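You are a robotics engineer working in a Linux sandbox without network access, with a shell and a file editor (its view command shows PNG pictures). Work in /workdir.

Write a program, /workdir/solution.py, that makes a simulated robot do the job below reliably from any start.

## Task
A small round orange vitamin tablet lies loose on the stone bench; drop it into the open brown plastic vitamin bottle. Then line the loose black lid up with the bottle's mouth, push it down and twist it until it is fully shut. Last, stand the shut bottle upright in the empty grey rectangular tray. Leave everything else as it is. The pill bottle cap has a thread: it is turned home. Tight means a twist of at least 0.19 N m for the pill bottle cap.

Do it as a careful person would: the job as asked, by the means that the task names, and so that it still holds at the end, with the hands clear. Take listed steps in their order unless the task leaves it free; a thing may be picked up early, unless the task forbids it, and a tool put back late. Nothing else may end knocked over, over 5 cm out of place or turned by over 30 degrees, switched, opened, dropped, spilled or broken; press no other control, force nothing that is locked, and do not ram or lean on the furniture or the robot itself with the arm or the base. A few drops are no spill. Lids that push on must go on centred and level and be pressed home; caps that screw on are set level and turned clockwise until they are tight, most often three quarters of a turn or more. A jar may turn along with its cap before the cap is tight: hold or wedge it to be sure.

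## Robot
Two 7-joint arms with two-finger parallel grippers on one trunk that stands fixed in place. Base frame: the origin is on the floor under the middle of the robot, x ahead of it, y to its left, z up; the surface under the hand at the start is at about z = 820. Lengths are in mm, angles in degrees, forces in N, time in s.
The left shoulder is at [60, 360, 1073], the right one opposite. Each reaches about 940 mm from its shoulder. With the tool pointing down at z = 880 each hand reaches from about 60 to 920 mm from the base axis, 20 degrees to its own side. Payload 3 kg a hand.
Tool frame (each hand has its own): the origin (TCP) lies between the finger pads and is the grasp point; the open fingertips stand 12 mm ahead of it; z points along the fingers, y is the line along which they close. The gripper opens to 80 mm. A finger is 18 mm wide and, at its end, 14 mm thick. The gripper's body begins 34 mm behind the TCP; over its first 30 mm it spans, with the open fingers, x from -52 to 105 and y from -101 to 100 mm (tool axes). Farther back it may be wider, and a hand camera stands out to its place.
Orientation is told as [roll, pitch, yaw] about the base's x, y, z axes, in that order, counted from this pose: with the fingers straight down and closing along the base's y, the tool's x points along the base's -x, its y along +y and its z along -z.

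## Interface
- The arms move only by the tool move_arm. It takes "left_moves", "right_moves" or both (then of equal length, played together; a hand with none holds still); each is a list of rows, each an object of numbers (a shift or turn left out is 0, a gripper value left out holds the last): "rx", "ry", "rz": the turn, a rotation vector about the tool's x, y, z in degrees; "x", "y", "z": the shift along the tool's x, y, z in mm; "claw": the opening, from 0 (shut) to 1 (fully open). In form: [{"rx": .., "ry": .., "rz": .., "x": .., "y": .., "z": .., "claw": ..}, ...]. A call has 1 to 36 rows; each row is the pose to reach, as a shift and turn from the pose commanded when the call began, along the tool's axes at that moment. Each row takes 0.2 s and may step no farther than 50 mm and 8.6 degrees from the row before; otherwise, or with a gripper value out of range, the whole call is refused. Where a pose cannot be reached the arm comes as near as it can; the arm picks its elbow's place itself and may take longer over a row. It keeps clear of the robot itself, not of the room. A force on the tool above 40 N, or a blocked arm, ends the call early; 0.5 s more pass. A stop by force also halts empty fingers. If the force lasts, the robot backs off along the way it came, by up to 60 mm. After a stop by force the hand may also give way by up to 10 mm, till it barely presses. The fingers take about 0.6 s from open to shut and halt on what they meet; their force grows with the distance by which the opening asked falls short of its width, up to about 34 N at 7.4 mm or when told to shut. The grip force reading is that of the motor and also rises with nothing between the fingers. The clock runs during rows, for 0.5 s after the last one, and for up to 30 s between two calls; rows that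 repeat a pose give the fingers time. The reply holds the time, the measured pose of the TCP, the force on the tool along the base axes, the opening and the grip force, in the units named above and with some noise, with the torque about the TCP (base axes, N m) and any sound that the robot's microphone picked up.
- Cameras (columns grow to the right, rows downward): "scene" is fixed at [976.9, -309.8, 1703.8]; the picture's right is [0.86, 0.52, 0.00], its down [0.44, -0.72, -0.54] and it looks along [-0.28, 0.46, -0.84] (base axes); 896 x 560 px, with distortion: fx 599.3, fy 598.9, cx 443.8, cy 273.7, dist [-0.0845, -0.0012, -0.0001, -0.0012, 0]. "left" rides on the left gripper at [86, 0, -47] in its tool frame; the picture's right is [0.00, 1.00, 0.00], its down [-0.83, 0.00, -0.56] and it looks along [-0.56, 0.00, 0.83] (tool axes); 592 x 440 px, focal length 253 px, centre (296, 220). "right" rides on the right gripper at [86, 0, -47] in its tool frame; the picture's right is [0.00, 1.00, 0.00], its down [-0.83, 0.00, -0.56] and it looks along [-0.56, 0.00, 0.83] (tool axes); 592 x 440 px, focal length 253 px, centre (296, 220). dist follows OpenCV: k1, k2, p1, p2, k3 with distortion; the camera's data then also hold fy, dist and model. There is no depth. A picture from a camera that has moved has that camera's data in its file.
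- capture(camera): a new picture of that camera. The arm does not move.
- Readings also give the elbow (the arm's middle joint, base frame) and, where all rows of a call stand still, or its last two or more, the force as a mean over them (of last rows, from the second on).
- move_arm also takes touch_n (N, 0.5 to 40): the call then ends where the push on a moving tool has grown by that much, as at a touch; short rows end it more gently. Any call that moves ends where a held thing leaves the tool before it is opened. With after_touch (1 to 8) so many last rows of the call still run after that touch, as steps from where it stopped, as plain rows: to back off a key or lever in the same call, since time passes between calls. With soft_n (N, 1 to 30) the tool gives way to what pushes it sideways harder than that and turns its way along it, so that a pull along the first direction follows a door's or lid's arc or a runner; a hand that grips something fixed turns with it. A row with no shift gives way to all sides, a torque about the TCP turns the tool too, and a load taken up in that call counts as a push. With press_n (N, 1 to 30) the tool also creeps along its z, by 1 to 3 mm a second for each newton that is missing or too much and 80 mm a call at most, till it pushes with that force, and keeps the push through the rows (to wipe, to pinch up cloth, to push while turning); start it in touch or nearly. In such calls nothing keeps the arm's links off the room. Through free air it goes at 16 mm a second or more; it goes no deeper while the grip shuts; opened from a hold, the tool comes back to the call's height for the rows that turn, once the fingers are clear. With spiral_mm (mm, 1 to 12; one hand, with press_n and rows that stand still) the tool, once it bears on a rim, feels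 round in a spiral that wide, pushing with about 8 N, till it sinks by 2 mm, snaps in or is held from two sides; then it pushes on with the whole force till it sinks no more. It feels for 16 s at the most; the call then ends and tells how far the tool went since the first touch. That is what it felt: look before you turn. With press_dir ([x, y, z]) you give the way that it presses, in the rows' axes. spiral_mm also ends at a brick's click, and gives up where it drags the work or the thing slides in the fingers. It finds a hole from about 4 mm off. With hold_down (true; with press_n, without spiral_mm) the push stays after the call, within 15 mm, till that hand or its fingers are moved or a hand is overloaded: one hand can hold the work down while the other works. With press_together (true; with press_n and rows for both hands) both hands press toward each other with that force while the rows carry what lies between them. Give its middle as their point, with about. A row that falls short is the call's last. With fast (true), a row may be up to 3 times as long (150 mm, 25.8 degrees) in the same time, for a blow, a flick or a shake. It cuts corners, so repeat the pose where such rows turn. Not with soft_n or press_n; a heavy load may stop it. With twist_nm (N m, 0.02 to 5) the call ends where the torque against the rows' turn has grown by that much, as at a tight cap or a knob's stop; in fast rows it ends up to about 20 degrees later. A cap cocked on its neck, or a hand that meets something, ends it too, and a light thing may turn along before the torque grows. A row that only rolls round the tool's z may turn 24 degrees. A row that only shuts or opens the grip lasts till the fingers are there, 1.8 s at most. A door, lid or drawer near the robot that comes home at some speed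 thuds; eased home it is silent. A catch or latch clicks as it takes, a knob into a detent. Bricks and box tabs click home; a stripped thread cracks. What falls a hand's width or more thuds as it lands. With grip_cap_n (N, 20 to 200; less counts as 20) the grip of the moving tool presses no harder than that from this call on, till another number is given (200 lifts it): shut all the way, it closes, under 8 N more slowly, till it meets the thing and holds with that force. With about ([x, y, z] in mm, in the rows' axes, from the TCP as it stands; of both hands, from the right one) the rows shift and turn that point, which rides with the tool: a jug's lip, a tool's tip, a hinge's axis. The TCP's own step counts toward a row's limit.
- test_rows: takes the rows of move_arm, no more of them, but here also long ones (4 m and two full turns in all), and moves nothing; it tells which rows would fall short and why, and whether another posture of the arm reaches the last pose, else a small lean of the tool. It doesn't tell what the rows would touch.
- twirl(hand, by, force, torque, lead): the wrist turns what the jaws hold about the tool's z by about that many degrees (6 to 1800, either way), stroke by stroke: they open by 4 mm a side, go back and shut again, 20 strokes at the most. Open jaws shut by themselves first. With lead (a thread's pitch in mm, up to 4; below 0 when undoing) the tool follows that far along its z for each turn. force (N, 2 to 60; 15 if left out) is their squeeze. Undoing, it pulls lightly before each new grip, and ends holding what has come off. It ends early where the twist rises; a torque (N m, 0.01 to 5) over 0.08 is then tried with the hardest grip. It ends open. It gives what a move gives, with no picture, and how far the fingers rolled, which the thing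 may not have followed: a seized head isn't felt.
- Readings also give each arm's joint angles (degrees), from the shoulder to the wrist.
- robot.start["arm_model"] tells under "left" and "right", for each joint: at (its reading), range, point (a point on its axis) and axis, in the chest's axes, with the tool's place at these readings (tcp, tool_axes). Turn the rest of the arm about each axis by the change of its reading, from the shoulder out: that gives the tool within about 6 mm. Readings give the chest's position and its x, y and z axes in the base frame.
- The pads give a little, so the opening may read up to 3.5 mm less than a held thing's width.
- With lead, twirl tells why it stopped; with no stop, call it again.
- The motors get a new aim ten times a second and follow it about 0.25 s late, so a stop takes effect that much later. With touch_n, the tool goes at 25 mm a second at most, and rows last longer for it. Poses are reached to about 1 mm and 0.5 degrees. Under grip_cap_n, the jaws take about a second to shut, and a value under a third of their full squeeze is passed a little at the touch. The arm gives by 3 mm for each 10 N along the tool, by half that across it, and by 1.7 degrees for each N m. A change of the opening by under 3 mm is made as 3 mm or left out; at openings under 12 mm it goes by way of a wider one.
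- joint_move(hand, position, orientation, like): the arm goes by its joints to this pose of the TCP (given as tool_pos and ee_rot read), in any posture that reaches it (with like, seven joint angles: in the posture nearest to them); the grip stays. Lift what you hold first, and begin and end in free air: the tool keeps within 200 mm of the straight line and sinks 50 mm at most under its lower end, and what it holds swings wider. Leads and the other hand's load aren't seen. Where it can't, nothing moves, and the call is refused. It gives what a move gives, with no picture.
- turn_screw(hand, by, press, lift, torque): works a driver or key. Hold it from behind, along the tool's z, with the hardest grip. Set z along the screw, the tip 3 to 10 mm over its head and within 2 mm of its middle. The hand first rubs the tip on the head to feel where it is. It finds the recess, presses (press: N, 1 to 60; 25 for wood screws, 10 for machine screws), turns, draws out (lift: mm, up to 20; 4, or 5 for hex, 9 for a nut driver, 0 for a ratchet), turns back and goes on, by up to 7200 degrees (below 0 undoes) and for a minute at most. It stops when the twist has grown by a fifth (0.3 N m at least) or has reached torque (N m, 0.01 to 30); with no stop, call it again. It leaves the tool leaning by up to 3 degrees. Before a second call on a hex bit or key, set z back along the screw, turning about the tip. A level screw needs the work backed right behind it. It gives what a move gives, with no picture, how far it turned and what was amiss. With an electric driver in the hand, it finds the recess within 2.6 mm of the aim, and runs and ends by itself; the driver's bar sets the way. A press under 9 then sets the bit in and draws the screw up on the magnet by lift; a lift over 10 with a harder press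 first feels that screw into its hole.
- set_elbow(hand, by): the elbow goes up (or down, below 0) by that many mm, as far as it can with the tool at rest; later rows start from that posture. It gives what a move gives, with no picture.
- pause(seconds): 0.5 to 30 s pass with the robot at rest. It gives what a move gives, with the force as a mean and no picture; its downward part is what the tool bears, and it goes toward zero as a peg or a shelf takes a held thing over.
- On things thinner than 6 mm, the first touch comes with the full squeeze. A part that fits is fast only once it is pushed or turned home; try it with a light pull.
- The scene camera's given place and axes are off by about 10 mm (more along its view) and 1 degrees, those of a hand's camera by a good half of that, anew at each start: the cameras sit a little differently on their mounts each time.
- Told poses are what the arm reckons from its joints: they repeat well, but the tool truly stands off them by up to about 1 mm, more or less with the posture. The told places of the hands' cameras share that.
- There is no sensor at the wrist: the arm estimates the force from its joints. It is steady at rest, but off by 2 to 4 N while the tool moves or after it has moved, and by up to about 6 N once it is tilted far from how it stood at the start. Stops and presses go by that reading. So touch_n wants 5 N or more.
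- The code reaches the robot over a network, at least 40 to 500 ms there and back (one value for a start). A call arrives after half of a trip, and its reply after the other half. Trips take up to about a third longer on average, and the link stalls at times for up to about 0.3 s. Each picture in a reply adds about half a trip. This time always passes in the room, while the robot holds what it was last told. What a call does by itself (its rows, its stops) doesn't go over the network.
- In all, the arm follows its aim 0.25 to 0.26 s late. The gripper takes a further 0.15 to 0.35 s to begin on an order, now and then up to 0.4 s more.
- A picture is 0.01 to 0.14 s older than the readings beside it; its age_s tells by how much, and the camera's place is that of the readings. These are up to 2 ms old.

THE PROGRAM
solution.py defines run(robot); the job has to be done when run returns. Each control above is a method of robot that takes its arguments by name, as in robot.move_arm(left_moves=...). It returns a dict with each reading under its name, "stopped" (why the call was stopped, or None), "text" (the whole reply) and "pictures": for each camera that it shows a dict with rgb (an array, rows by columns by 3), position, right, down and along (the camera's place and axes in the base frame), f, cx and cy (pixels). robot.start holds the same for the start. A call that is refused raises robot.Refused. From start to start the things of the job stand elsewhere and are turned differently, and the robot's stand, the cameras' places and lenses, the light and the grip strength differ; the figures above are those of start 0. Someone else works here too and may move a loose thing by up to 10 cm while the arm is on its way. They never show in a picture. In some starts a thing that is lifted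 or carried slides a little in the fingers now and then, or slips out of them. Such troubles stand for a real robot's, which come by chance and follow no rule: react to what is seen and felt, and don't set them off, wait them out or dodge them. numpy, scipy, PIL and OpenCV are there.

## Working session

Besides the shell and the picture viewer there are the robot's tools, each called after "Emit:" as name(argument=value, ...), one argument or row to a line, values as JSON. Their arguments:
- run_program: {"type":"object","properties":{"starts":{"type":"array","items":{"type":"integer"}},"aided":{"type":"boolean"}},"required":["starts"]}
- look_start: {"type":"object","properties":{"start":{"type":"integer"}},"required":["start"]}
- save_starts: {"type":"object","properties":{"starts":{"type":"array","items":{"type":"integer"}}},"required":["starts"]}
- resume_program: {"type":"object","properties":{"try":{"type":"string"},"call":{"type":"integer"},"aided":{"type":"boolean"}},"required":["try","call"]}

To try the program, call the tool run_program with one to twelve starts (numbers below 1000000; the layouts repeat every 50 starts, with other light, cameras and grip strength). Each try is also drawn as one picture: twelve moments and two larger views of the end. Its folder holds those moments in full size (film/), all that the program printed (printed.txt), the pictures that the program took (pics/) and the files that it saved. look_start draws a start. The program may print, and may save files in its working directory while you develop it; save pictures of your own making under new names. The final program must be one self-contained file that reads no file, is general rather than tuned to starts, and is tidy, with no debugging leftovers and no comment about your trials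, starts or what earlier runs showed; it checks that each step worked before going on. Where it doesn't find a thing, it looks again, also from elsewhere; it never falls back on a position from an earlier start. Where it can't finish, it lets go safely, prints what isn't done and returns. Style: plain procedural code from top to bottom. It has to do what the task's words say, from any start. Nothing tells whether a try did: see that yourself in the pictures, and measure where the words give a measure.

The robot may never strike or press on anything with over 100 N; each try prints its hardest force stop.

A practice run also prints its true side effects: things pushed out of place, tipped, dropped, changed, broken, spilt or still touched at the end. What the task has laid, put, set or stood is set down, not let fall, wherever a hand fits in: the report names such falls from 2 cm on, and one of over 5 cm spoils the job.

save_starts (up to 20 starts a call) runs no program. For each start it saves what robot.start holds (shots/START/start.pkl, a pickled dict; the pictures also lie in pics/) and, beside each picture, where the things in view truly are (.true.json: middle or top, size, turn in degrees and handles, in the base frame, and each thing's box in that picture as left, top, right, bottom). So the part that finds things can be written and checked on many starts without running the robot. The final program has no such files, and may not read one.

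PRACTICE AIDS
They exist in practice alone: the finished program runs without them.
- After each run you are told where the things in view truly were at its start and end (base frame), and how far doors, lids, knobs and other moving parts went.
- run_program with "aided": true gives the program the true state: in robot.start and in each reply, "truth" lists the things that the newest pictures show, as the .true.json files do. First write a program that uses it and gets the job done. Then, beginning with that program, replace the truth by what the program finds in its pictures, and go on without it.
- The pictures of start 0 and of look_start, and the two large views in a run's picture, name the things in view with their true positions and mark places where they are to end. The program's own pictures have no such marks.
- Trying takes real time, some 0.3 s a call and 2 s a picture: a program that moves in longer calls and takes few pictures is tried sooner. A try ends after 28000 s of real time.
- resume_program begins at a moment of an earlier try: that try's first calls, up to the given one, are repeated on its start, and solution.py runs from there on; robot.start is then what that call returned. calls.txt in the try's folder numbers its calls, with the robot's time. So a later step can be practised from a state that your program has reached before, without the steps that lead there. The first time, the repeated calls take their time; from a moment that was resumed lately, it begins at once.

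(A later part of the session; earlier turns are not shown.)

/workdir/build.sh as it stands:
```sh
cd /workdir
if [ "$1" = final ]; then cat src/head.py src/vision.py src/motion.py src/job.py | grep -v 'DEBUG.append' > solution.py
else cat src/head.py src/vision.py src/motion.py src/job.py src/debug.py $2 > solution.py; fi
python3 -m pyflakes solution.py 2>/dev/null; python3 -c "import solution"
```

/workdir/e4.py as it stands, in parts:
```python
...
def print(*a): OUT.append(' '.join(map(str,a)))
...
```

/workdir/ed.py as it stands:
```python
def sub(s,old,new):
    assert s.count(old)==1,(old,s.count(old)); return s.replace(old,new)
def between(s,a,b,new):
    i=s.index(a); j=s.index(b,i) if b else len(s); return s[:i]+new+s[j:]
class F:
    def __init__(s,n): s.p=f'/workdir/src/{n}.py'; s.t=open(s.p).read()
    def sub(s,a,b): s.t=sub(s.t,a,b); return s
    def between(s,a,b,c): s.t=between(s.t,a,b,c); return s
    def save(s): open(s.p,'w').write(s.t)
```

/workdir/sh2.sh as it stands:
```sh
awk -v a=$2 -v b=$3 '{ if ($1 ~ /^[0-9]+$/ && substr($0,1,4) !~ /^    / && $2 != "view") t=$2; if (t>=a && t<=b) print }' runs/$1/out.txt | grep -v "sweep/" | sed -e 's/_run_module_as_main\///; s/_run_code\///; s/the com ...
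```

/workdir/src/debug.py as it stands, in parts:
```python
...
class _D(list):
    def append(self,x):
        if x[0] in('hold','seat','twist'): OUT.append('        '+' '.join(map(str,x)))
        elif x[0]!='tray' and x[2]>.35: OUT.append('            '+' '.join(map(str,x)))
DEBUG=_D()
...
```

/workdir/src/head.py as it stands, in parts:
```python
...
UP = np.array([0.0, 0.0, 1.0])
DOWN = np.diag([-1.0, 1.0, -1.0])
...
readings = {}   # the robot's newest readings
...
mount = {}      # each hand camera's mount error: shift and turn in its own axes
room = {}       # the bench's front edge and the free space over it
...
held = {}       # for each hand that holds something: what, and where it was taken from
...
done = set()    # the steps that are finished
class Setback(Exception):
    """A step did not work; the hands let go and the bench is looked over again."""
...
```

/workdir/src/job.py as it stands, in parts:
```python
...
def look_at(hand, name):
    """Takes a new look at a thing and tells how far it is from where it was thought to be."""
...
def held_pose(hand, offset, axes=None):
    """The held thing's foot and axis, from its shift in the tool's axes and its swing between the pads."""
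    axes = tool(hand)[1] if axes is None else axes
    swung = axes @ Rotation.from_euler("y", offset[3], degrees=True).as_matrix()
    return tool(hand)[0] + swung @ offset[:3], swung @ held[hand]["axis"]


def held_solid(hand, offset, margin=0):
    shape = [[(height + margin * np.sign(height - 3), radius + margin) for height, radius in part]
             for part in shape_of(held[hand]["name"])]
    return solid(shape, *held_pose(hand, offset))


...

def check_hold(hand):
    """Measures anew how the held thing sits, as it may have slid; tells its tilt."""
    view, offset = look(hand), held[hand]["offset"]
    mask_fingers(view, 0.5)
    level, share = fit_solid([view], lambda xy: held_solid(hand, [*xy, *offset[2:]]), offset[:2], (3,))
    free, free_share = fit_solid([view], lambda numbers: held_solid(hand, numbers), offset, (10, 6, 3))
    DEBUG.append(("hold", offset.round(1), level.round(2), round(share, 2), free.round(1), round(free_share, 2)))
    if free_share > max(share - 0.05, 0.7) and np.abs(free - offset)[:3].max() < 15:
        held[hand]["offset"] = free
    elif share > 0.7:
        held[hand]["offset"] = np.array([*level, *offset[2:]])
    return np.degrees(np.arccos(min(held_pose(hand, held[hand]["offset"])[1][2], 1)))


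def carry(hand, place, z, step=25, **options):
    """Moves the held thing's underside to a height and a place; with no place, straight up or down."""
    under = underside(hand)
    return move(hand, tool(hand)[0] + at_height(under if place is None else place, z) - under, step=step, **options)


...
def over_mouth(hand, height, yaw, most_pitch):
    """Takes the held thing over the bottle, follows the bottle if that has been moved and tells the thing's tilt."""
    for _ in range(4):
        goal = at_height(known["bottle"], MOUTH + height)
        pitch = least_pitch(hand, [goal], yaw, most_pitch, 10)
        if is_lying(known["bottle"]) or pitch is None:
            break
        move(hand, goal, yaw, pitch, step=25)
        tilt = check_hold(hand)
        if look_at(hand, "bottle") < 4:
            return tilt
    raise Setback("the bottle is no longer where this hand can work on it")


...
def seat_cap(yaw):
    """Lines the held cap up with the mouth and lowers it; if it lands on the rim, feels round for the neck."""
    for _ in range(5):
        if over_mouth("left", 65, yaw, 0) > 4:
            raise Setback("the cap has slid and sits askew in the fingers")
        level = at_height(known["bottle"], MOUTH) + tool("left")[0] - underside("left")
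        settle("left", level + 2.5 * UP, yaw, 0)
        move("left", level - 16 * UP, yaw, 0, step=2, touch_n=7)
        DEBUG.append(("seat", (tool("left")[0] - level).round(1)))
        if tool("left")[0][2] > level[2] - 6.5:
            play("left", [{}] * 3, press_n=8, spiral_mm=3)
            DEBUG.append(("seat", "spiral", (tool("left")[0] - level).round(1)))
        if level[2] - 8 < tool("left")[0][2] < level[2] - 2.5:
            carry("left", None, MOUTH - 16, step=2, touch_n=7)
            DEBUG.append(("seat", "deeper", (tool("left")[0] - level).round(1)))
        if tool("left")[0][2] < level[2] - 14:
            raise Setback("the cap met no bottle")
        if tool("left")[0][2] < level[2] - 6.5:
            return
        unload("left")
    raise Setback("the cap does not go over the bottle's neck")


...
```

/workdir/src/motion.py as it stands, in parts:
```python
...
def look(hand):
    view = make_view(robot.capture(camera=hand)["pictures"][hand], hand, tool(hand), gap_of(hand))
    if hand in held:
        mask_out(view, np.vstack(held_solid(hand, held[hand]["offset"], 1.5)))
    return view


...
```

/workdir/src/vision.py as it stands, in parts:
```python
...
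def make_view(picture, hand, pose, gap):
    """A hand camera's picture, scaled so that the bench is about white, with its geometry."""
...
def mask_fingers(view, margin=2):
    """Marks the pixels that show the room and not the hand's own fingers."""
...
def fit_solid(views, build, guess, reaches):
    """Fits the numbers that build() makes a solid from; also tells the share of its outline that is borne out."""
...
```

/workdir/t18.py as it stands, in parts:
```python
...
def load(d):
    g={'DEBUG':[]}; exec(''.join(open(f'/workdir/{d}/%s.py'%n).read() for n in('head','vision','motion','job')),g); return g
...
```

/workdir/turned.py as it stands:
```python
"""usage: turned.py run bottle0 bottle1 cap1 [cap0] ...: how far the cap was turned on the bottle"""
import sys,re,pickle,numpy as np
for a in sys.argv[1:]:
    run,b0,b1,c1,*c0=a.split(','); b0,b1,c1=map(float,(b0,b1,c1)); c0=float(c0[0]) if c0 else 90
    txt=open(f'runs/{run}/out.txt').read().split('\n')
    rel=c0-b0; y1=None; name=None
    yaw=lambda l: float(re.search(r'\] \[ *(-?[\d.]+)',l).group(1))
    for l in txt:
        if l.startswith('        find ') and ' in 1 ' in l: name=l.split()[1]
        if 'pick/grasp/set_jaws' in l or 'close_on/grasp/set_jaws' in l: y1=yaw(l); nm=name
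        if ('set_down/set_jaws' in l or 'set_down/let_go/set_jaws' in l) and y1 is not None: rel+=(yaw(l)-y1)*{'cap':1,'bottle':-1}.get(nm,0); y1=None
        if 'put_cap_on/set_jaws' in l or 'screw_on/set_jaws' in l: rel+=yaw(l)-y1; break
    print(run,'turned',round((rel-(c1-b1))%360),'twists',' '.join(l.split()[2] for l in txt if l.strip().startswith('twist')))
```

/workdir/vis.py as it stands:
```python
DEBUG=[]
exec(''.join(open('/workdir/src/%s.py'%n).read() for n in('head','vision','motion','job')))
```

```bash
cd /workdir; python3 turned.py 039_start70,51,30,-89 039_start71,34,15,-107 039_start72,-30,-53,-86 039_start73,-137,-165,-103 039_start74,96,45,-142 039_start75,-20,-49,-100 039_start76,-49,-83,-106 039_start77,-165,-175,-104 039_start78,36,12,-110 039_start79,32,15,-80 039_start80,106,90,-67 039_start81,-50,-82,-95 | cut -c1-200; grep -c "seat spiral" runs/039_*/out.txt | tr '\n' ' '; echo; sh sh2.sh 038_start28 40 75 130 | grep -E "find|grasp|set_down" 
```

```text
039_start70 turned 275 twists 0.13 0.1 0.15 0.17 0.17 0.28 0.22 0.33 0.41 0.36 0.41 0.45 0.82 0.75 0.77
039_start71 turned 273 twists 0.04 0.04 0.23 0.21 0.18 0.3 0.42 0.35 0.38 0.62 0.48 0.76
039_start72 turned 269 twists 0.27 0.14 0.19 0.22 0.21 0.35 0.35 0.65 0.65 0.67
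039_start73 turned 264 twists 0.24 0.01 0.06 0.14 0.17 0.22 0.24 0.38 0.37 0.76 0.73
039_start74 turned 273 twists 0.06 0.01 0.14 0.13 0.09 0.1 0.12 0.06 0.13 0.15 0.29 0.34 0.22 0.24 0.39 0.35 0.39 0.43 0.57 0.33 0.45 1.0
039_start75 turned 269 twists 0.21 0.15 0.19 0.23 0.35 0.38 0.27 0.39 0.23 0.34 0.7 0.7
039_start76 turned 269 twists 0.07 -0.05 0.03 0.07 0.14 0.24 0.29 0.35 0.41 0.45 0.41 0.35 0.73 0.77 0.68
039_start77 turned 276 twists 0.12 0.27 0.38 0.49 0.23 0.49 0.47 0.86
039_start78 turned 271 twists 0.14 0.15 0.21 0.29 0.33 0.39 0.36 0.43 0.42 0.66 0.98
039_start79 turned 270 twists 0.14 0.16 0.13 0.13 0.4 0.43 0.46 0.58 0.63
039_start80 turned 269 twists 0.11 0.06 0.14 0.22 0.24 0.29 0.35 0.62 0.61 0.6
039_start81 turned 269 twists 0.2 0.3 0.15 0.29 0.28 0.44 0.31 0.36 0.13 0.27 0.64 0.47 0.68 0.78 0.62
runs/039_start70/out.txt:0 runs/039_start71/out.txt:1 runs/039_start72/out.txt:0 runs/039_start73/out.txt:1 runs/039_start74/out.txt:1 runs/039_start75/out.txt:0 runs/039_start76/out.txt:1 runs/039_start77/out.txt:0 runs/039_start78/out.txt:0 runs/039_start79/out.txt:0 runs/039_start80/out.txt:2 runs/039_start81/out.txt:0 
        find bottle in 1 -> [ 714.2 -336.9]
        find bottle in 1 -> [ 714.8 -337.2]
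 30   50.1 close_on/grasp/set_jaws r [714.9, -337.3, 877.7] [-38.   0.] w41.3 g17.2 q[  1  32   1 103  -1  45  41] 
 33   55.2 shift/set_down/carry r [679.8, -110.6, 885.2] [-38.   0.] w41.3 g17.5 q[ 18  33   4 100  -4  47  62] 
 34   57.3 shift/set_down/carry r [680.9, -109.9, 877.7] [-38.   0.] w41.3 g17.6 q[18 34  4 99 -4 47 62] ["stopped in row 8 (right
 35   58.5 set_down/let_go/set_jaws r [680.0, -110.6, 877.9] [-38.   0.] w51.1 g0.0 q[ 18  34   4 100  -4  47  62] 
 36   59.8 shift/set_down/let_go r [679.9, -110.7, 872.3] [-38.   0.] w51.1 g0.0 q[ 18  34   4 100  -4  45  62] 
 37   61.4 set_down/let_go/set_jaws r [679.9, -110.7, 872.4] [-38.   0.] w64.3 g0.0 q[ 18  34   4 100  -4  45  62] 
 38   62.8 set_down/withdraw/back_off r [679.6, -111.2, 917.7] [-38.   0.] w64.3 g0.1 q[18 30  4 99 -3 51 62] 
 39   64.0 shift/set_down/withdraw r [680.1, -111.0, 977.4] [-38.   0.] w64.3 g0.1 q[18 26  4 97 -3 58 61] 
        find tablet in 1 -> [ 735.7 -260.1]
        find tablet in 1 -> [ 735.9 -260. ]
```

```bash
cd /workdir && for f in runs/03[45789]_*; do if grep -q "seat spiral" $f/out.txt; then echo -n "$(basename $f): "; awk '/put_cap_on\/seat_cap\/over_mouth/ {on=1} on && $1=="find" {printf "F%s%s%s ", $6,$7,$8} on && $1=="hold" {h=$0} on && $1=="seat" {printf "%s ", $0} /tighten_cap/ {exit}' $f/out.txt | sed 's/  */ /g'; echo; fi; done; sh sh2.sh 039_start80 100 175 150 | grep -E "hold|seat|find bottle" | cut -c1-170
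```

```text
034_start104: F[681.2-110. seat [ 0.6 -0.8 0.4] seat spiral [ 3.9 2.4 -8.3] F[685.4-109.8] 
034_start152: F[638.5-110.7] seat [ 0.1 -0.1 -5.6] seat spiral [ 1. -3.1 -11.8] F[640.1-114.2] 
034_start153: F[679.-110.1] seat [ 0. -0.2 -1.2] seat spiral [ 1.4 3. -10.2] F[680.9-106.4] 
037_start164: F[739.2-20.3] seat [ 0.6 -0.3 -1.1] seat spiral [ -0.3 -0.6 -10.1] F[741.5-21.3] 
037_start200: F[740.-19.9] seat [-0.4 0.1 -0.8] seat spiral [ 1.2 2.4 -10.2] F[741.1-16.9] 
037_start202: F[638.9-110.7] seat [ 0.7 -0.2 -0.1] seat spiral [ 1.5 -0.1 -9.2] F[641.-112.5] 
038_start24: F[680.5-109.3] seat [ 0.7 -0.2 -0.4] seat spiral [ 2.5 1.7 -9.8] F[683.5-107. 
038_start28: F[678.7-109.4] seat [ 0.1 0. -0.8] seat spiral [-1.5 1.5 -8.3] F[676.1-107.7] 
038_start31: F[739.8-20.4] seat [ 0.1 -0.1 -0.5] seat spiral [ 2.5 -0.7 -9. ] F[741.8-23.2] 
039_start71: F[679.3-110.1] seat [-0.3 -1. -0.4] seat spiral [ 1.2 -0.6 -9. ] F[681.4-110.4] 
039_start73: F[710.3-62.5] seat [ 0.7 -0.2 -1.1] seat spiral [ 3.2 0.1 -10.2] F[713.9-63.3] 
039_start74: F[641.6-120.1] seat [ 0.6 -0.1 -0.7] seat spiral [ 0.8 4.1 -8.8] F[643.6-114.2] 
039_start76: F[694.9-20.2] seat [ 0.1 0.1 -1. ] seat spiral [ 0.2 0.2 -9.3] F[697.3-20.5] 
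039_start80: F[710.3-63.7] seat [ 0.9 -0.1 -3.6] seat spiral [-2. -1.3 -5. ] seat deeper [-2.5 -1.5 -5. ] F[707.2-69.] F[707.4-68.8] seat [-0.2 -1.2 1.1] seat spiral [-0.2 2.3 -9.2] F[705.8-65.5] 
 72  107.9 put_cap_on/seat_cap/over_mouth l [711.4, -66.2, 964.6] [71.  0.] w36.7 g19.9 q[ 40  52 -12  55  10  74 100] 
        hold [ 0.2  0.  18.7  0. ] [-1.2  0.6] 0.53 [ 0.6  0.6 16.9  0.2] 1.0
        find bottle in 1 -> [710.3 -63.7]
 75  109.8 put_cap_on/seat_cap/settle l [711.1, -63.2, 919.2] [71.  0.] w36.7 g19.5 q[ 40  54 -12  59  10  68 100] 
 76  111.9 put_cap_on/seat_cap l [712.0, -63.4, 913.4] [71.  0.] w36.4 g19.1 q[ 40  54 -12  60  10  67 100] ["stopped in row 8 (left hand): the force 
        seat [ 0.9 -0.1 -3.6]
 77  129.1 put_cap_on/seat_cap l [709.1, -64.6, 912.0] [70. -0.] w36.4 g19.6 q[ 40  53 -12  61  10  66  99] ['the left tool went since the first touch
        seat spiral [-2.  -1.3 -5. ]
 78  130.4 put_cap_on/seat_cap/carry l [708.6, -64.8, 912.0] [71. -0.] w36.4 g19.3 q[ 40  54 -12  61  10  66 100] ["stopped in row 4 (left hand): the 
        seat deeper [-2.5 -1.5 -5. ]
 79  131.6 put_cap_on/seat_cap/unload l [708.1, -63.8, 923.4] [71. -0.] w36.4 g19.2 q[ 40  53 -12  59  10  69 100] 
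 80  132.7 put_cap_on/seat_cap/over_mouth l [710.4, -63.6, 965.1] [71. -0.] w36.4 g19.3 q[ 40  51 -12  57  10  73 100] 
        hold [ 0.6  0.6 16.9  0.2] [-4.5  0.3] 0.29 [12.5  1.9  7.1 11.5] 0.55
        find bottle in 1 -> [707.2 -69. ]
 83  134.1 put_cap_on/seat_cap/over_mouth l [707.6, -69.4, 964.8] [71.  0.] w36.4 g19.7 q[ 40  52 -12  56   9  73 101] 
        hold [ 0.6  0.6 16.9  0.2] [-4.8  1.1] 0.31 [11.6  1.8  7.3 11.5] 0.51
        find bottle in 1 -> [707.4 -68.8]
 86  136.1 put_cap_on/seat_cap/settle l [708.0, -68.7, 922.6] [71. -0.] w36.4 g18.9 q[ 40  53 -11  60  10  68 100] 
 87  137.9 put_cap_on/seat_cap l [708.0, -69.7, 918.0] [71. -0.] w36.4 g18.4 q[ 40  54 -11  60  10  67 100] ["stopped in row 6 (left hand): the force 
        seat [-0.2 -1.2  1.1]
 88  155.6 put_cap_on/seat_cap l [708.0, -66.2, 907.7] [72. -0.] w36.4 g18.0 q[ 40  54 -11  60  10  66 101] ['the left tool went since the first touch
        seat spiral [-0.2  2.3 -9.2]
        find bottle in 1 -> [705.8 -65.5]
```

```bash
cd /workdir && grep -E "^ (73|74|81|82|84|85) view" runs/039_start80/out.txt; python3 - <<'E'
import pickle,cv2,numpy as np,re
L=pickle.load(open('runs/039_start80/log.pkl','rb'))
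ids=[int(l.split()[2]) for l in open('runs/039_start80/out.txt') if re.match(r'^ (73|81|84) view',l)]
ims=[cv2.resize(L['views'][i]['pic']['rgb'][150:400,190:400],None,fx=2,fy=2,interpolation=cv2.INTER_CUBIC) for i in ids]
im=np.hstack(ims).astype(float); im=255*(im/255)**0.6
cv2.imwrite('v/a.png',im[...,::-1].astype(np.uint8))
E
```

```text
 73 view 21 left
 74 view 22 left
 81 view 23 left
 82 view 24 left
 84 view 25 left
 85 view 26 left
```

View /workdir/v/a.png

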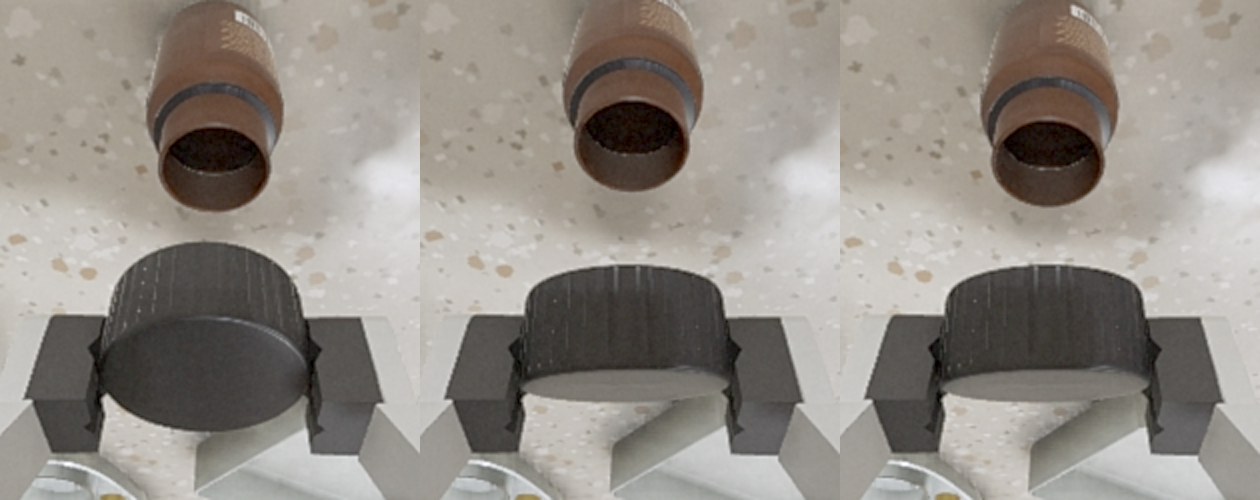

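```bash
cd /workdir && cat > t21.py <<'E'
from vis import *
import pickle,glob,sys
np.set_printoptions(precision=1,suppress=True)
n=0
for d in sorted(glob.glob('runs/03[45789]_*')+glob.glob('runs/02[056]_*')):
    try: L=pickle.load(open(d+'/log.pkl','rb'))
    except Exception: continue
    mount.update(L['mount']); room.update(L['room'])
    for i,v in enumerate(L['views']):
        if 'check_hold' not in v['tag']: continue
        hand=v['hand']; held.clear(); held.update(v['held']); done.clear(); done.update(v['done'])
        if 'axis' not in held[hand]: continue
        readings[hand+'_tool_pos']=v['pose'][0]; readings[hand+'_ee_rot']=Rotation.from_matrix(v['pose'][1]@DOWN).as_euler('xyz',degrees=True)
        view=make_view(v['pic'],hand,v['pose'],v['gap']); mask_fingers(view,.5); off=held[hand]['offset']
        fits=[fit_solid([view],lambda x:held_solid(hand,x),off+[0,0,0,s],(10,6,3)) for s in (0,-20,20)]
        n+=1
        if fits[0][1]<.85 or (held[hand]['name']=='cap' and abs(max(fits,key=lambda f:f[1])[0][3])>3): print(d[5:],i,held[hand]['name'],*[f'{f[0]} {f[1]:.2f}' for f in fits])
print(n)
E
python3 t21.py
```

```text
025_start65 25 cap [-0.1  0.5 17.8  3.1] 1.00 [-0.1  0.5 17.8  3.1] 1.00 [-0.1  0.5 17.8  3.1] 1.00
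026_start100 14 tablet [-1.6  0.1 13.4  0.4] 0.84 [-1.6  0.1 13.4  0.4] 0.85 [-1.5  0.1 13.3  0.5] 0.84
026_start115 121 tablet [ 0.7 -0.1 12.7  1.5] 0.85 [ 0.3  0.1 13.   1.1] 0.85 [-0.4  0.2 13.5  0.3] 0.80
034_start115 14 tablet [-1.1  0.8 14.  -0.1] 0.83 [-1.2  0.8 14.2 -0.3] 0.83 [-1.1  0.8 14.  -0. ] 0.83
038_start24 21 cap [ 2.3  0.6 15.  -2.8] 0.67 [ 0.5  0.6 16.8 -0. ] 0.96 [ 0.5  0.5 16.8 -0. ] 0.96
039_start80 23 cap [12.5  1.9  7.1 11.5] 0.55 [12.5  1.9  7.1 11.5] 0.53 [-1.   1.4 16.4 20.5] 0.84
039_start80 25 cap [11.6  1.8  7.3 11.5] 0.52 [11.8  1.8  7.2 11.5] 0.53 [-1.4  1.4 16.3 20.4] 0.84
199
```

```bash
cd /workdir && cat > /tmp/e.py <<'E'
import sys; sys.path.insert(0,'/workdir')
from ed import *
j=F('job')
j.between('def check_hold(','def carry(','''def check_hold(hand):
    """Measures anew how the held thing sits, as it may have slid; tells whether it is seen to be level."""
    view, before = look(hand), held[hand]["offset"]
    mask_fingers(view, 0.5)
    fits = [fit_solid([view], lambda numbers: held_solid(hand, numbers), before + [0, 0, 0, swing], (10, 6, 3))
            for swing in (0, -20, 20)]
    offset, share = max(fits, key=lambda fit: fit[1])
    DEBUG.append(("hold", before.round(1), offset.round(1), round(share, 2)))
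    if share < 0.7 or np.abs(offset - before)[:3].max() > 15:
        return False
    held[hand]["offset"] = offset
    return held_pose(hand, offset)[1] @ UP > np.cos(np.radians(4))


''')
j.sub('''follows the bottle if that has been moved and tells the thing's tilt."""''','''follows the bottle if that has been moved; tells whether it hangs level."""''')
j.sub('''        tilt = check_hold(hand)
        if look_at(hand, "bottle") < 4:
            return tilt
''','''        is_level = check_hold(hand)
        if look_at(hand, "bottle") < 4:
            return is_level
''')
j.sub('''        if over_mouth("left", 65, yaw, 0) > 4:
            raise Setback("the cap has slid and sits askew in the fingers")''','''        if not over_mouth("left", 65, yaw, 0):
            raise Setback("the cap does not sit level in the fingers")''')
j.save()
E
python3 /tmp/e.py; grep -n "check_hold" src/*.py; sh build.sh
```

```text
src/job.py:157:def check_hold(hand):
src/job.py:391:        is_level = check_hold(hand)
```

Emit:
run_program(
  starts=[80,120,121,122,123,124,125,126,127,128,129,130],
)

```text
start 80: the program ran to its end; ended at 238 s after 156 calls; force stops 0; side effects: none; picture: runs/040_start80/film.png
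truly, at the start (base frame, mm): chewable tablet middle [732.0, -479.0, 823.0], turned -40.0 degrees; pill bottle middle [830.0, 37.0, 860.0], turned 106.0 degrees; unit2 drawer3 in tray top [725.0, 300.0, 824.0], turned 34.0 degrees; drawer tray middle [725.0, 300.0, 837.0], turned 34.0 degrees; pill bottle cap middle [730.0, 30.0, 828.0], turned 90.0 degrees
truly, at the end (base frame, mm): pill bottle middle [725.0, 299.0, 864.0], turned 75.0 degrees; unit2 drawer3 in tray top [725.0, 300.0, 824.0], turned 34.0 degrees; pill bottle cap middle [725.0, 299.0, 899.0], turned -84.0 degrees; drawer tray middle [725.0, 300.0, 837.0], turned 34.0 degrees
truly, parts that move: face care drawer slides from 0 (shut) to 390 (open) mm: 0 at the start, 0 to 0 on the way, 0 at the end; hand care drawer slides from 0 (shut) to 390 (open) mm: 0 at the start, 0 to 0 on the way, 0 at the end; lipstick drawer slides from 0 (shut) to 390 (open) mm: 0 at the start, 0 to 0 on the way, 0 at the end; wax heat dial turns from 0 (shut) to 160 (open) degrees: 0 at the start, 0 to 0 on the way, 0 at the end; foot care drawer slides from 0 (shut) to 390 (open) mm: 0 at the start, 0 to 0 on the way, 0 at the end; cosmetics fridge door turns from 0 (shut) to 110 (open) degrees: 0 at the start, 0 to 0 on the way, 0 at the end; steamer switch turns from -10 (shut) to 10 (open) degrees: -10 at the start, -10 to -10 on the way, -10 at the end; ultrasonic start button slides from 0 (shut) to 3 (open) mm: -0 at the start, -0 to -0 on the way, -0 at the end
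85 ['heard: thud']
238 The shut bottle stands in the tray with the tablet in it.

start 120: the program ran to its end; ended at 298 s after 158 calls; force stops 0; side effects: none; picture: runs/040_start120/film.png
truly, at the start (base frame, mm): chewable tablet middle [699.0, -292.0, 823.0], turned -92.0 degrees; pill bottle middle [799.0, -12.0, 860.0], turned 51.0 degrees; unit2 drawer3 in tray top [711.0, 475.0, 824.0], turned -43.0 degrees; drawer tray middle [711.0, 475.0, 837.0], turned -43.0 degrees; pill bottle cap middle [730.0, 130.0, 828.0], turned 90.0 degrees
truly, at the end (base frame, mm): pill bottle middle [712.0, 476.0, 864.0], turned 7.0 degrees; unit2 drawer3 in tray top [711.0, 475.0, 824.0], turned -43.0 degrees; pill bottle cap middle [712.0, 476.0, 899.0], turned -133.0 degrees; drawer tray middle [711.0, 475.0, 837.0], turned -43.0 degrees
truly, parts that move: face care drawer slides from 0 (shut) to 390 (open) mm: 0 at the start, 0 to 0 on the way, 0 at the end; cosmetics fridge door turns from 0 (shut) to 110 (open) degrees: 0 at the start, 0 to 0 on the way, 0 at the end; hand care drawer slides from 0 (shut) to 390 (open) mm: 0 at the start, 0 to 0 on the way, 0 at the end; wax heat dial turns from 0 (shut) to 160 (open) degrees: 0 at the start, 0 to 0 on the way, 0 at the end; steamer switch turns from -10 (shut) to 10 (open) degrees: -10 at the start, -10 to -10 on the way, -10 at the end; steamer lid turns from 0 (shut) to 105 (open) degrees: -0 at the start, -0 to -0 on the way, -0 at the end; foot care drawer slides from 0 (shut) to 390 (open) mm: 0 at the start, 0 to 0 on the way, 0 at the end; mask drawer slides from 0 (shut) to 390 (open) mm: 0 at the start, 0 to 0 on the way, 0 at the end
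298 The shut bottle stands in the tray with the tablet in it.

start 121: the program ran to its end; ended at 285 s after 149 calls; force stops 0; side effects: none; picture: runs/040_start121/film.png
truly, at the start (base frame, mm): chewable tablet middle [676.0, -222.0, 823.0], turned 77.0 degrees; pill bottle middle [785.0, -218.0, 860.0], turned 34.0 degrees; unit2 drawer3 in tray top [717.0, 327.0, 824.0], turned 12.0 degrees; pill bottle cap middle [680.0, 30.0, 828.0], turned 90.0 degrees; serum bottle dropper middle [910.0, -410.0, 893.0], turned -100.0 degrees; drawer tray middle [717.0, 327.0, 837.0], turned 12.0 degrees; serum bottle middle [910.0, -410.0, 852.0], turned -100.0 degrees
truly, at the end (base frame, mm): pill bottle middle [716.0, 328.0, 864.0], turned 15.0 degrees; unit2 drawer3 in tray top [717.0, 327.0, 824.0], turned 12.0 degrees; pill bottle cap middle [716.0, 328.0, 899.0], turned -101.0 degrees; drawer tray middle [717.0, 327.0, 837.0], turned 12.0 degrees
truly, parts that move: face care drawer slides from 0 (shut) to 390 (open) mm: 0 at the start, 0 to 0 on the way, 0 at the end; cosmetics fridge door turns from 0 (shut) to 110 (open) degrees: 0 at the start, 0 to 0 on the way, 0 at the end; hand care drawer slides from 0 (shut) to 390 (open) mm: 0 at the start, 0 to 0 on the way, 0 at the end; steamer switch turns from -10 (shut) to 10 (open) degrees: -10 at the start, -10 to -10 on the way, -10 at the end; lipstick drawer slides from 0 (shut) to 390 (open) mm: 0 at the start, 0 to 0 on the way, 0 at the end; ultrasonic start button slides from 0 (shut) to 3 (open) mm: -0 at the start, -0 to -0 on the way, -0 at the end; wax heat dial turns from 0 (shut) to 160 (open) degrees: 0 at the start, 0 to 0 on the way, 0 at the end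; sanitiser button slides from 0 (shut) to 3 (open) mm: -0 at the start, -0 to -0 on the way, -0 at the end
285 The shut bottle stands in the tray with the tablet in it.

start 122: the program ran to its end; ended at 242 s after 152 calls; force stops 0; side effects: none; picture: runs/040_start122/film.png
truly, at the start (base frame, mm): chewable tablet middle [651.0, -294.0, 823.0], turned 164.0 degrees; pill bottle middle [586.0, 116.0, 860.0], turned -30.0 degrees; unit2 drawer3 in tray top [689.0, 462.0, 824.0], turned 54.0 degrees; drawer tray middle [689.0, 462.0, 837.0], turned 54.0 degrees
truly, at the end (base frame, mm): pill bottle middle [689.0, 462.0, 864.0], turned -56.0 degrees; unit2 drawer3 in tray top [689.0, 462.0, 824.0], turned 54.0 degrees; pill bottle cap middle [689.0, 462.0, 899.0], turned -80.0 degrees; drawer tray middle [689.0, 462.0, 837.0], turned 54.0 degrees
truly, parts that move: cosmetics fridge door turns from 0 (shut) to 110 (open) degrees: 0 at the start, 0 to 0 on the way, 0 at the end; face care drawer slides from 0 (shut) to 390 (open) mm: 0 at the start, 0 to 0 on the way, 0 at the end; ultrasonic start button slides from 0 (shut) to 3 (open) mm: -0 at the start, -0 to -0 on the way, -0 at the end; hand care drawer slides from 0 (shut) to 390 (open) mm: 0 at the start, 0 to 0 on the way, 0 at the end; wax heat dial turns from 0 (shut) to 160 (open) degrees: 0 at the start, 0 to 0 on the way, 0 at the end; steamer switch turns from -10 (shut) to 10 (open) degrees: -10 at the start, -10 to -10 on the way, -10 at the end; lipstick drawer slides from 0 (shut) to 390 (open) mm: 0 at the start, 0 to 0 on the way, 0 at the end; sanitiser button slides from 0 (shut) to 3 (open) mm: -0 at the start, -0 to -0 on the way, -0 at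 the end
242 The shut bottle stands in the tray with the tablet in it.

start 123: the program ran to its end; ended at 255 s after 156 calls; force stops 0; side effects: none; picture: runs/040_start123/film.png
truly, at the start (base frame, mm): chewable tablet middle [601.0, -375.0, 823.0], turned 147.0 degrees; pill bottle middle [812.0, -73.0, 860.0], turned -137.0 degrees; unit2 drawer3 in tray top [644.0, 344.0, 824.0], turned -100.0 degrees; pill bottle cap middle [680.0, 30.0, 828.0], turned 90.0 degrees; drawer tray middle [644.0, 344.0, 837.0], turned -100.0 degrees; serum bottle dropper middle [910.0, -410.0, 893.0], turned -100.0 degrees; serum bottle middle [910.0, -410.0, 852.0], turned -100.0 degrees
truly, at the end (base frame, mm): pill bottle middle [645.0, 344.0, 864.0], turned -165.0 degrees; unit2 drawer3 in tray top [644.0, 344.0, 824.0], turned -100.0 degrees; pill bottle cap middle [645.0, 344.0, 899.0], turned -109.0 degrees; drawer tray middle [644.0, 344.0, 837.0], turned -100.0 degrees
truly, parts that move: face care drawer slides from 0 (shut) to 390 (open) mm: 0 at the start, 0 to 0 on the way, 0 at the end; cosmetics fridge door turns from 0 (shut) to 110 (open) degrees: 0 at the start, 0 to 0 on the way, 0 at the end; hand care drawer slides from 0 (shut) to 390 (open) mm: 0 at the start, 0 to 0 on the way, 0 at the end; steamer switch turns from -10 (shut) to 10 (open) degrees: -10 at the start, -10 to -10 on the way, -10 at the end; lipstick drawer slides from 0 (shut) to 390 (open) mm: 0 at the start, 0 to 0 on the way, 0 at the end; ultrasonic start button slides from 0 (shut) to 3 (open) mm: -0 at the start, -0 to -0 on the way, -0 at the end; wax heat dial turns from 0 (shut) to 160 (open) degrees: 0 at the start, 0 to 0 on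 the way, 0 at the end; wax warmer lid turns from 0 (shut) to 105 (open) degrees: -0 at the start, -0 to -0 on the way, -0 at the end
255 The shut bottle stands in the tray with the tablet in it.

start 124: the program ran to its end; ended at 337 s after 187 calls; force stops 0; side effects: none; picture: runs/040_start124/film.png
truly, at the start (base frame, mm): chewable tablet middle [579.0, -248.0, 823.0], turned 16.0 degrees; pill bottle middle [608.0, -135.0, 860.0], turned 96.0 degrees; unit2 drawer3 in tray top [655.0, 432.0, 824.0], turned 54.0 degrees; pill bottle cap middle [680.0, 30.0, 828.0], turned 90.0 degrees
truly, at the end (base frame, mm): pill bottle middle [655.0, 433.0, 864.0], turned 76.0 degrees; unit2 drawer3 in tray top [655.0, 432.0, 824.0], turned 54.0 degrees; pill bottle cap middle [655.0, 433.0, 899.0], turned -93.0 degrees; drawer tray middle [655.0, 432.0, 837.0], turned 54.0 degrees
truly, parts that move: face care drawer slides from 0 (shut) to 390 (open) mm: 0 at the start, 0 to 0 on the way, 0 at the end; cosmetics fridge door turns from 0 (shut) to 110 (open) degrees: 0 at the start, 0 to 0 on the way, 0 at the end; hand care drawer slides from 0 (shut) to 390 (open) mm: 0 at the start, 0 to 0 on the way, 0 at the end; steamer switch turns from -10 (shut) to 10 (open) degrees: -10 at the start, -10 to -10 on the way, -10 at the end; lipstick drawer slides from 0 (shut) to 390 (open) mm: 0 at the start, 0 to 0 on the way, 0 at the end; ultrasonic start button slides from 0 (shut) to 3 (open) mm: -0 at the start, -0 to -0 on the way, -0 at the end; wax heat dial turns from 0 (shut) to 160 (open) degrees: 0 at the start, 0 to 0 on the way, 0 at the end; wax warmer lid turns from 0 (shut) to 105 (open) degrees: -0 at the start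, -0 to -0 on the way, -0 at the end
99 ['stopped in row 4 (left hand): the held thing left the tool; the commanded pose is now the measured one']
99 Setback: the cap slipped out of the fingers
337 The shut bottle stands in the tray with the tablet in it.

start 125: the program ran to its end; ended at 258 s after 154 calls; force stops 0; side effects: none; picture: runs/040_start125/film.png
truly, at the start (base frame, mm): chewable tablet middle [627.0, -245.0, 823.0], turned -19.0 degrees; pill bottle middle [806.0, -103.0, 860.0], turned -20.0 degrees; unit2 drawer3 in tray top [696.0, 383.0, 824.0], turned 137.0 degrees; drawer tray middle [696.0, 383.0, 837.0], turned 137.0 degrees; pill bottle cap middle [730.0, 80.0, 828.0], turned 90.0 degrees; serum bottle dropper middle [960.0, -360.0, 893.0], turned -100.0 degrees
truly, at the end (base frame, mm): pill bottle middle [696.0, 383.0, 864.0], turned -45.0 degrees; unit2 drawer3 in tray top [696.0, 383.0, 824.0], turned 137.0 degrees; pill bottle cap middle [696.0, 383.0, 899.0], turned -95.0 degrees; drawer tray middle [696.0, 383.0, 837.0], turned 137.0 degrees
truly, parts that move: face care drawer slides from 0 (shut) to 390 (open) mm: 0 at the start, 0 to 0 on the way, 0 at the end; cosmetics fridge door turns from 0 (shut) to 110 (open) degrees: 0 at the start, 0 to 0 on the way, 0 at the end; lipstick drawer slides from 0 (shut) to 390 (open) mm: 0 at the start, 0 to 0 on the way, 0 at the end; hand care drawer slides from 0 (shut) to 390 (open) mm: 0 at the start, 0 to 0 on the way, 0 at the end; wax heat dial turns from 0 (shut) to 160 (open) degrees: 0 at the start, 0 to 0 on the way, 0 at the end; steamer switch turns from -10 (shut) to 10 (open) degrees: -10 at the start, -10 to -10 on the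 way, -10 at the end; foot care drawer slides from 0 (shut) to 390 (open) mm: 0 at the start, 0 to 0 on the way, 0 at the end; ultrasonic start button slides from 0 (shut) to 3 (open) mm: -0 at the start, -0 to -0 on the way, -0 at the end
258 The shut bottle stands in the tray with the tablet in it.

start 126: the program ran to its end; ended at 354 s after 222 calls; force stops 0; side effects: none; picture: runs/040_start126/film.png
truly, at the start (base frame, mm): chewable tablet middle [586.0, -424.0, 823.0], turned 69.0 degrees; pill bottle middle [580.0, 74.0, 860.0], turned -49.0 degrees; unit2 drawer3 in tray top [703.0, 308.0, 824.0], turned 111.0 degrees; drawer tray middle [703.0, 308.0, 837.0], turned 111.0 degrees; pill bottle cap middle [680.0, 80.0, 828.0], turned 90.0 degrees; ring middle [888.0, 359.0, 828.0], turned 90.0 degrees; bangle middle [912.0, 302.0, 831.0], turned 90.0 degrees; trinket dish middle [910.0, 330.0, 829.0], turned 94.0 degrees; wax spatula middle [910.0, 190.0, 821.0], turned 93.0 degrees; wax pot middle [910.0, 100.0, 856.0], turned -90.0 degrees; ring middle [923.0, 369.0, 828.0], turned 90.0 degrees
truly, at the end (base frame, mm): pill bottle middle [704.0, 308.0, 864.0], turned -107.0 degrees; unit2 drawer3 in tray top [703.0, 308.0, 824.0], turned 111.0 degrees; pill bottle cap middle [704.0, 308.0, 899.0], turned -128.0 degrees; drawer tray middle [703.0, 308.0, 837.0], turned 111.0 degrees
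truly, parts that move: cosmetics fridge door turns from 0 (shut) to 110 (open) degrees: 0 at the start, 0 to 0 on the way, 0 at the end; face care drawer slides from 0 (shut) to 390 (open) mm: 0 at the start, 0 to 0 on the way, 0 at the end; steamer switch turns from -10 (shut) to 10 (open) degrees: -10 at the start, -10 to -10 on the way, -10 at the end; ultrasonic start button slides from 0 (shut) to 3 (open) mm: -0 at the start, -0 to -0 on the way, -0 at the end; lipstick drawer slides from 0 (shut) to 390 (open) mm: 0 at the start, 0 to 0 on the way, 0 at the end; hand care drawer slides from 0 (shut) to 390 (open) mm: 0 at the start, 0 to 0 on the way, 0 at the end; wax heat dial turns from 0 (shut) to 160 (open) degrees: 0 at the start, 0 to 0 on the way, 0 at the end; foot care drawer slides from 0 (shut) to 390 (open) mm: 0 at the start, 0 to 0 on the way, 0 at the end
51 ['stopped in row 5 (left hand): the held thing left the tool; the commanded pose is now the measured one']
51 Setback: the bottle slipped out of the fingers
109 Setback: the bottle slipped out of the fingers
354 The shut bottle stands in the tray with the tablet in it.

start 127: the program ran to its end; ended at 254 s after 145 calls; force stops 0; side effects: none; picture: runs/040_start127/film.png
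truly, at the start (base frame, mm): chewable tablet middle [709.0, -60.0, 823.0], turned 163.0 degrees; pill bottle middle [624.0, -187.0, 860.0], turned -165.0 degrees; unit2 drawer3 in tray top [669.0, 306.0, 824.0], turned -137.0 degrees; pill bottle cap middle [680.0, 30.0, 828.0], turned 90.0 degrees; drawer tray middle [669.0, 306.0, 837.0], turned -137.0 degrees
truly, at the end (base frame, mm): pill bottle middle [669.0, 307.0, 864.0], turned 176.0 degrees; unit2 drawer3 in tray top [669.0, 306.0, 824.0], turned -137.0 degrees; pill bottle cap middle [669.0, 307.0, 899.0], turned -107.0 degrees; drawer tray middle [669.0, 306.0, 837.0], turned -137.0 degrees
truly, parts that move: face care drawer slides from 0 (shut) to 390 (open) mm: 0 at the start, 0 to 0 on the way, 0 at the end; cosmetics fridge door turns from 0 (shut) to 110 (open) degrees: 0 at the start, 0 to 0 on the way, 0 at the end; hand care drawer slides from 0 (shut) to 390 (open) mm: 0 at the start, 0 to 0 on the way, 0 at the end; steamer switch turns from -10 (shut) to 10 (open) degrees: -10 at the start, -10 to -10 on the way, -10 at the end; lipstick drawer slides from 0 (shut) to 390 (open) mm: 0 at the start, 0 to 0 on the way, 0 at the end; ultrasonic start button slides from 0 (shut) to 3 (open) mm: -0 at the start, -0 to -0 on the way, -0 at the end; wax heat dial turns from 0 (shut) to 160 (open) degrees: 0 at the start, 0 to 0 on the way, 0 at the end
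254 The shut bottle stands in the tray with the tablet in it.

start 128: the program ran to its end; ended at 291 s after 158 calls; force stops 0; side effects: none; picture: runs/040_start128/film.png
truly, at the start (base frame, mm): chewable tablet middle [735.0, -260.0, 823.0], turned 136.0 degrees; pill bottle middle [714.0, -337.0, 860.0], turned 36.0 degrees; unit2 drawer3 in tray top [694.0, 299.0, 824.0], turned -49.0 degrees; pill bottle cap middle [680.0, 30.0, 828.0], turned 90.0 degrees; serum bottle dropper middle [910.0, -410.0, 893.0], turned -100.0 degrees
truly, at the end (base frame, mm): pill bottle middle [695.0, 298.0, 864.0], turned 15.0 degrees; unit2 drawer3 in tray top [694.0, 299.0, 824.0], turned -50.0 degrees; pill bottle cap middle [695.0, 298.0, 899.0], turned -103.0 degrees; drawer tray middle [694.0, 299.0, 837.0], turned -50.0 degrees
truly, parts that move: face care drawer slides from 0 (shut) to 390 (open) mm: 0 at the start, 0 to 0 on the way, 0 at the end; cosmetics fridge door turns from 0 (shut) to 110 (open) degrees: 0 at the start, 0 to 0 on the way, 0 at the end; hand care drawer slides from 0 (shut) to 390 (open) mm: 0 at the start, 0 to 0 on the way, 0 at the end; steamer switch turns from -10 (shut) to 10 (open) degrees: -10 at the start, -10 to -10 on the way, -10 at the end; lipstick drawer slides from 0 (shut) to 390 (open) mm: 0 at the start, 0 to 0 on the way, 0 at the end; ultrasonic start button slides from 0 (shut) to 3 (open) mm: -0 at the start, -0 to -0 on the way, -0 at the end; wax heat dial turns from 0 (shut) to 160 (open) degrees: 0 at the start, 0 to 0 on the way, 0 at the end
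291 The shut bottle stands in the tray with the tablet in it.

start 129: the program ran to its end; ended at 890 s after 396 calls; force stops 0; side effects: none; picture: runs/040_start129/film.png
truly, at the start (base frame, mm): chewable tablet middle [718.0, -134.0, 823.0], turned -140.0 degrees; pill bottle middle [659.0, 51.0, 860.0], turned 32.0 degrees; unit2 drawer3 in tray top [736.0, 388.0, 824.0], turned 179.0 degrees; drawer tray middle [736.0, 388.0, 837.0], turned 179.0 degrees; pill bottle cap middle [730.0, 80.0, 828.0], turned 90.0 degrees
truly, at the end (base frame, mm): pill bottle middle [718.0, 80.0, 860.0], turned 34.0 degrees; unit2 drawer3 in tray top [736.0, 388.0, 824.0], turned 179.0 degrees; drawer tray middle [736.0, 388.0, 837.0], turned 179.0 degrees; pill bottle cap middle [718.0, 80.0, 898.0], turned -151.0 degrees
truly, parts that move: face care drawer slides from 0 (shut) to 390 (open) mm: 0 at the start, 0 to 0 on the way, 0 at the end; cosmetics fridge door turns from 0 (shut) to 110 (open) degrees: 0 at the start, 0 to 0 on the way, 0 at the end; lipstick drawer slides from 0 (shut) to 390 (open) mm: 0 at the start, 0 to 0 on the way, 0 at the end; hand care drawer slides from 0 (shut) to 390 (open) mm: 0 at the start, 0 to 0 on the way, 0 at the end; foot care drawer slides from 0 (shut) to 390 (open) mm: 0 at the start, 0 to 0 on the way, 0 at the end; wax heat dial turns from 0 (shut) to 160 (open) degrees: 0 at the start, 0 to 0 on the way, 0 at the end; steamer switch turns from -10 (shut) to 10 (open) degrees: -10 at the start, -10 to -10 on the way, -10 at the end
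187 Setback: the bottle is not where it was
199 While putting it back: the cap did not come to rest at the height of the bench
243 Setback: the cap has fallen where it is out of reach
295 Setback: the cap has fallen where it is out of reach
344 Setback: the cap has fallen where it is out of reach
413 Setback: the cap is not where it was
459 Setback: the cap has fallen where it is out of reach
509 Setback: the cap has fallen where it is out of reach
561 Setback: the cap has fallen where it is out of reach
612 Setback: the cap has fallen where it is out of reach
664 Setback: the cap has fallen where it is out of reach
717 Setback: the cap has fallen where it is out of reach
768 Setback: the cap has fallen where it is out of reach
833 Setback: the cap is not where it was
876 Setback: the cap has fallen where it is out of reach
890 Not done: cap on, cap tight, in tray

start 130: the program ran to its end; ended at 306 s after 181 calls; force stops 0; side effects: none; picture: runs/040_start130/film.png
truly, at the start (base frame, mm): chewable tablet middle [732.0, -479.0, 823.0], turned -41.0 degrees; pill bottle middle [830.0, 37.0, 860.0], turned 106.0 degrees; unit2 drawer3 in tray top [725.0, 300.0, 824.0], turned 34.0 degrees; drawer tray middle [725.0, 300.0, 837.0], turned 34.0 degrees; pill bottle cap middle [730.0, 30.0, 828.0], turned 90.0 degrees
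truly, at the end (base frame, mm): pill bottle middle [727.0, 300.0, 864.0], turned 132.0 degrees; unit2 drawer3 in tray top [725.0, 300.0, 824.0], turned 34.0 degrees; pill bottle cap middle [727.0, 300.0, 899.0], turned -60.0 degrees; drawer tray middle [725.0, 300.0, 837.0], turned 34.0 degrees
truly, parts that move: face care drawer slides from 0 (shut) to 390 (open) mm: 0 at the start, 0 to 0 on the way, 0 at the end; hand care drawer slides from 0 (shut) to 390 (open) mm: 0 at the start, 0 to 0 on the way, 0 at the end; lipstick drawer slides from 0 (shut) to 390 (open) mm: 0 at the start, 0 to 0 on the way, 0 at the end; wax heat dial turns from 0 (shut) to 160 (open) degrees: 0 at the start, 0 to 0 on the way, 0 at the end; ultrasonic start button slides from 0 (shut) to 3 (open) mm: -0 at the start, -0 to -0 on the way, -0 at the end; foot care drawer slides from 0 (shut) to 390 (open) mm: 0 at the start, 0 to 0 on the way, 0 at the end; steamer switch turns from -10 (shut) to 10 (open) degrees: -10 at the start, -10 to -10 on the way, -10 at the end; cosmetics fridge door turns from 0 (shut) to 110 (open) degrees: 0 at the start, 0 to 0 on the way, 0 at the end
50 ['stopped in row 7 (left hand): the held thing left the tool; the commanded pose is now the measured one']
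50 Setback: the bottle slipped out of the fingers
305 The shut bottle stands in the tray with the tablet in it.
```

```bash
cd /workdir && sh sh2.sh 040_start129 105 206 150 | grep -v "^            " | sed 's/ q\[.*//' | head -70
```

```text
 58  105.7 drop_tablet/travel r [725.3, -22.3, 999.6] [27.  0.] w30.0 g0.1
 59  107.5 drop_tablet/travel r [753.9, -7.0, 1000.1] [27.  0.] w79.6 g0.0
 60 view 17 right
        find tablet in 1 -> None
 61  111.6 home_in/park/travel r [480.1, -380.5, 1118.8] [0. 0.] w79.6 g0.1
 62  115.0 put_cap_on/home_in/travel l [729.4, 78.2, 999.8] [-43.   0.] w54.0 g0.0
 63  116.6 put_cap_on/home_in/travel l [730.8, 79.5, 928.3] [-43.   0.] w54.0 g0.1
 64 view 18 left
        find cap in 1 -> [729.8  79.9]
 65  118.7 put_cap_on/home_in/travel l [729.6, 79.5, 873.5] [-42.  -0.] w54.0 g0.1
 66 view 19 left
        find cap in 1 -> [730.  80.]
 67 view 20 left
 68  122.4 put_cap_on/close_on l [729.8, 79.8, 839.0] [-43.   0.] w54.0 g0.1
 69  124.8 close_on/grasp/set_jaws l [729.7, 79.7, 839.0] [-43.   0.] w36.3 g20.9
 70  126.9 put_cap_on/carry l [729.7, 80.2, 933.7] [-43.   0.] w36.3 g20.3
 71  131.0 put_cap_on/seat_cap/over_mouth l [726.0, -21.5, 966.0] [74. -0.] w36.3 g20.3
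 72 view 21 left
        hold [ 0.  0. 19.  0.] [-0.3  0.2 19.2  0.3] 1.0
 73 view 22 left
        find bottle in 1 -> [724.5 -21.1]
 74  134.2 put_cap_on/seat_cap/settle l [723.9, -21.1, 921.8] [74.  0.] w36.3 g20.7
 75  135.5 put_cap_on/seat_cap/settle l [725.0, -21.3, 921.4] [74.  0.] w36.3 g20.6
 76  136.7 put_cap_on/seat_cap/settle l [725.0, -21.2, 921.6] [74. -0.] w36.3 g20.4
 77  138.8 put_cap_on/seat_cap l [725.3, -21.4, 918.9] [74. -0.] w36.1 g19.5
        seat [ 0.7 -0.  -0.5]
 78  156.2 put_cap_on/seat_cap l [723.6, -21.1, 918.8] [75. -0.] w36.1 g19.3
        seat spiral [-1.   0.3 -0.6]
 79  157.7 put_cap_on/seat_cap/unload l [721.5, -20.0, 925.0] [74.  0.] w36.1 g18.9
 80  159.2 put_cap_on/seat_cap/over_mouth l [724.6, -20.7, 965.1] [74. -0.] w36.1 g19.1
 81 view 23 left
        hold [-0.3  0.2 19.2  0.3] [ 0.6 -0.1 19.3 -2.3] 1.0
 82 view 24 left
        find bottle in 1 -> [724.8 -22.3]
 83  162.4 put_cap_on/seat_cap/settle l [724.4, -22.7, 922.3] [74. -0.] w36.1 g19.3
 84  163.7 put_cap_on/seat_cap/settle l [725.0, -21.7, 923.3] [74. -0.] w36.1 g19.9
 85  164.9 put_cap_on/seat_cap/settle l [724.6, -22.6, 922.8] [74.  0.] w36.1 g19.0
 86  167.0 put_cap_on/seat_cap l [724.9, -22.3, 918.3] [74.  0.] w36.1 g19.0
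        seat [ 0.2 -0.2 -1.8]
 87  184.5 put_cap_on/seat_cap l [726.1, -20.2, 917.7] [75. -0.] w36.1 g19.6
        seat spiral [ 1.4  1.9 -2.4]
 88  185.9 put_cap_on/seat_cap/unload l [724.3, -19.1, 924.3] [74. -0.] w36.3 g19.6
 89  187.4 put_cap_on/seat_cap/over_mouth l [724.9, -22.4, 965.4] [74.  0.] w36.1 g19.5
 90 view 25 left
        hold [ 0.6 -0.1 19.3 -2.3] [ 7.6  0.2 15.9 -8.2] 0.7
 91 view 26 left
        find bottle in 1 -> None
>>> Setback: the bottle is not where it was
 92  190.3 free_hands/carry l [724.9, -22.4, 965.1] [74.  0.] w36.1 g19.4
 93  192.4 free_hands/carry l [732.2, 85.5, 965.0] [74.  0.] w36.1 g20.1
 94  195.8 free_hands/set_down/carry l [732.1, 85.8, 910.1] [74.  0.] w36.1 g20.0
 95  197.4 free_hands/set_down/carry l [732.0, 85.8, 910.1] [74.  0.] w36.1 g19.2
 96  198.6 free_hands/set_down/carry l [731.7, 85.8, 919.8] [74.  0.] w36.1 g19.5
>>> While putting it back: the cap did not come to rest at the height of the bench
 97  200.3 free_hands/withdraw/set_jaws l [731.8, 85.8, 919.9] [74.  0.] w61.1 g0.1
 98  202.0 free_hands/withdraw/back_off l [731.6, 85.8, 965.1] [74.  0.] w61.1 g0.1
 99  203.4 free_hands/withdraw l [731.4, 85.7, 1025.5] [74.  0.] w61.1 g0.1
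```

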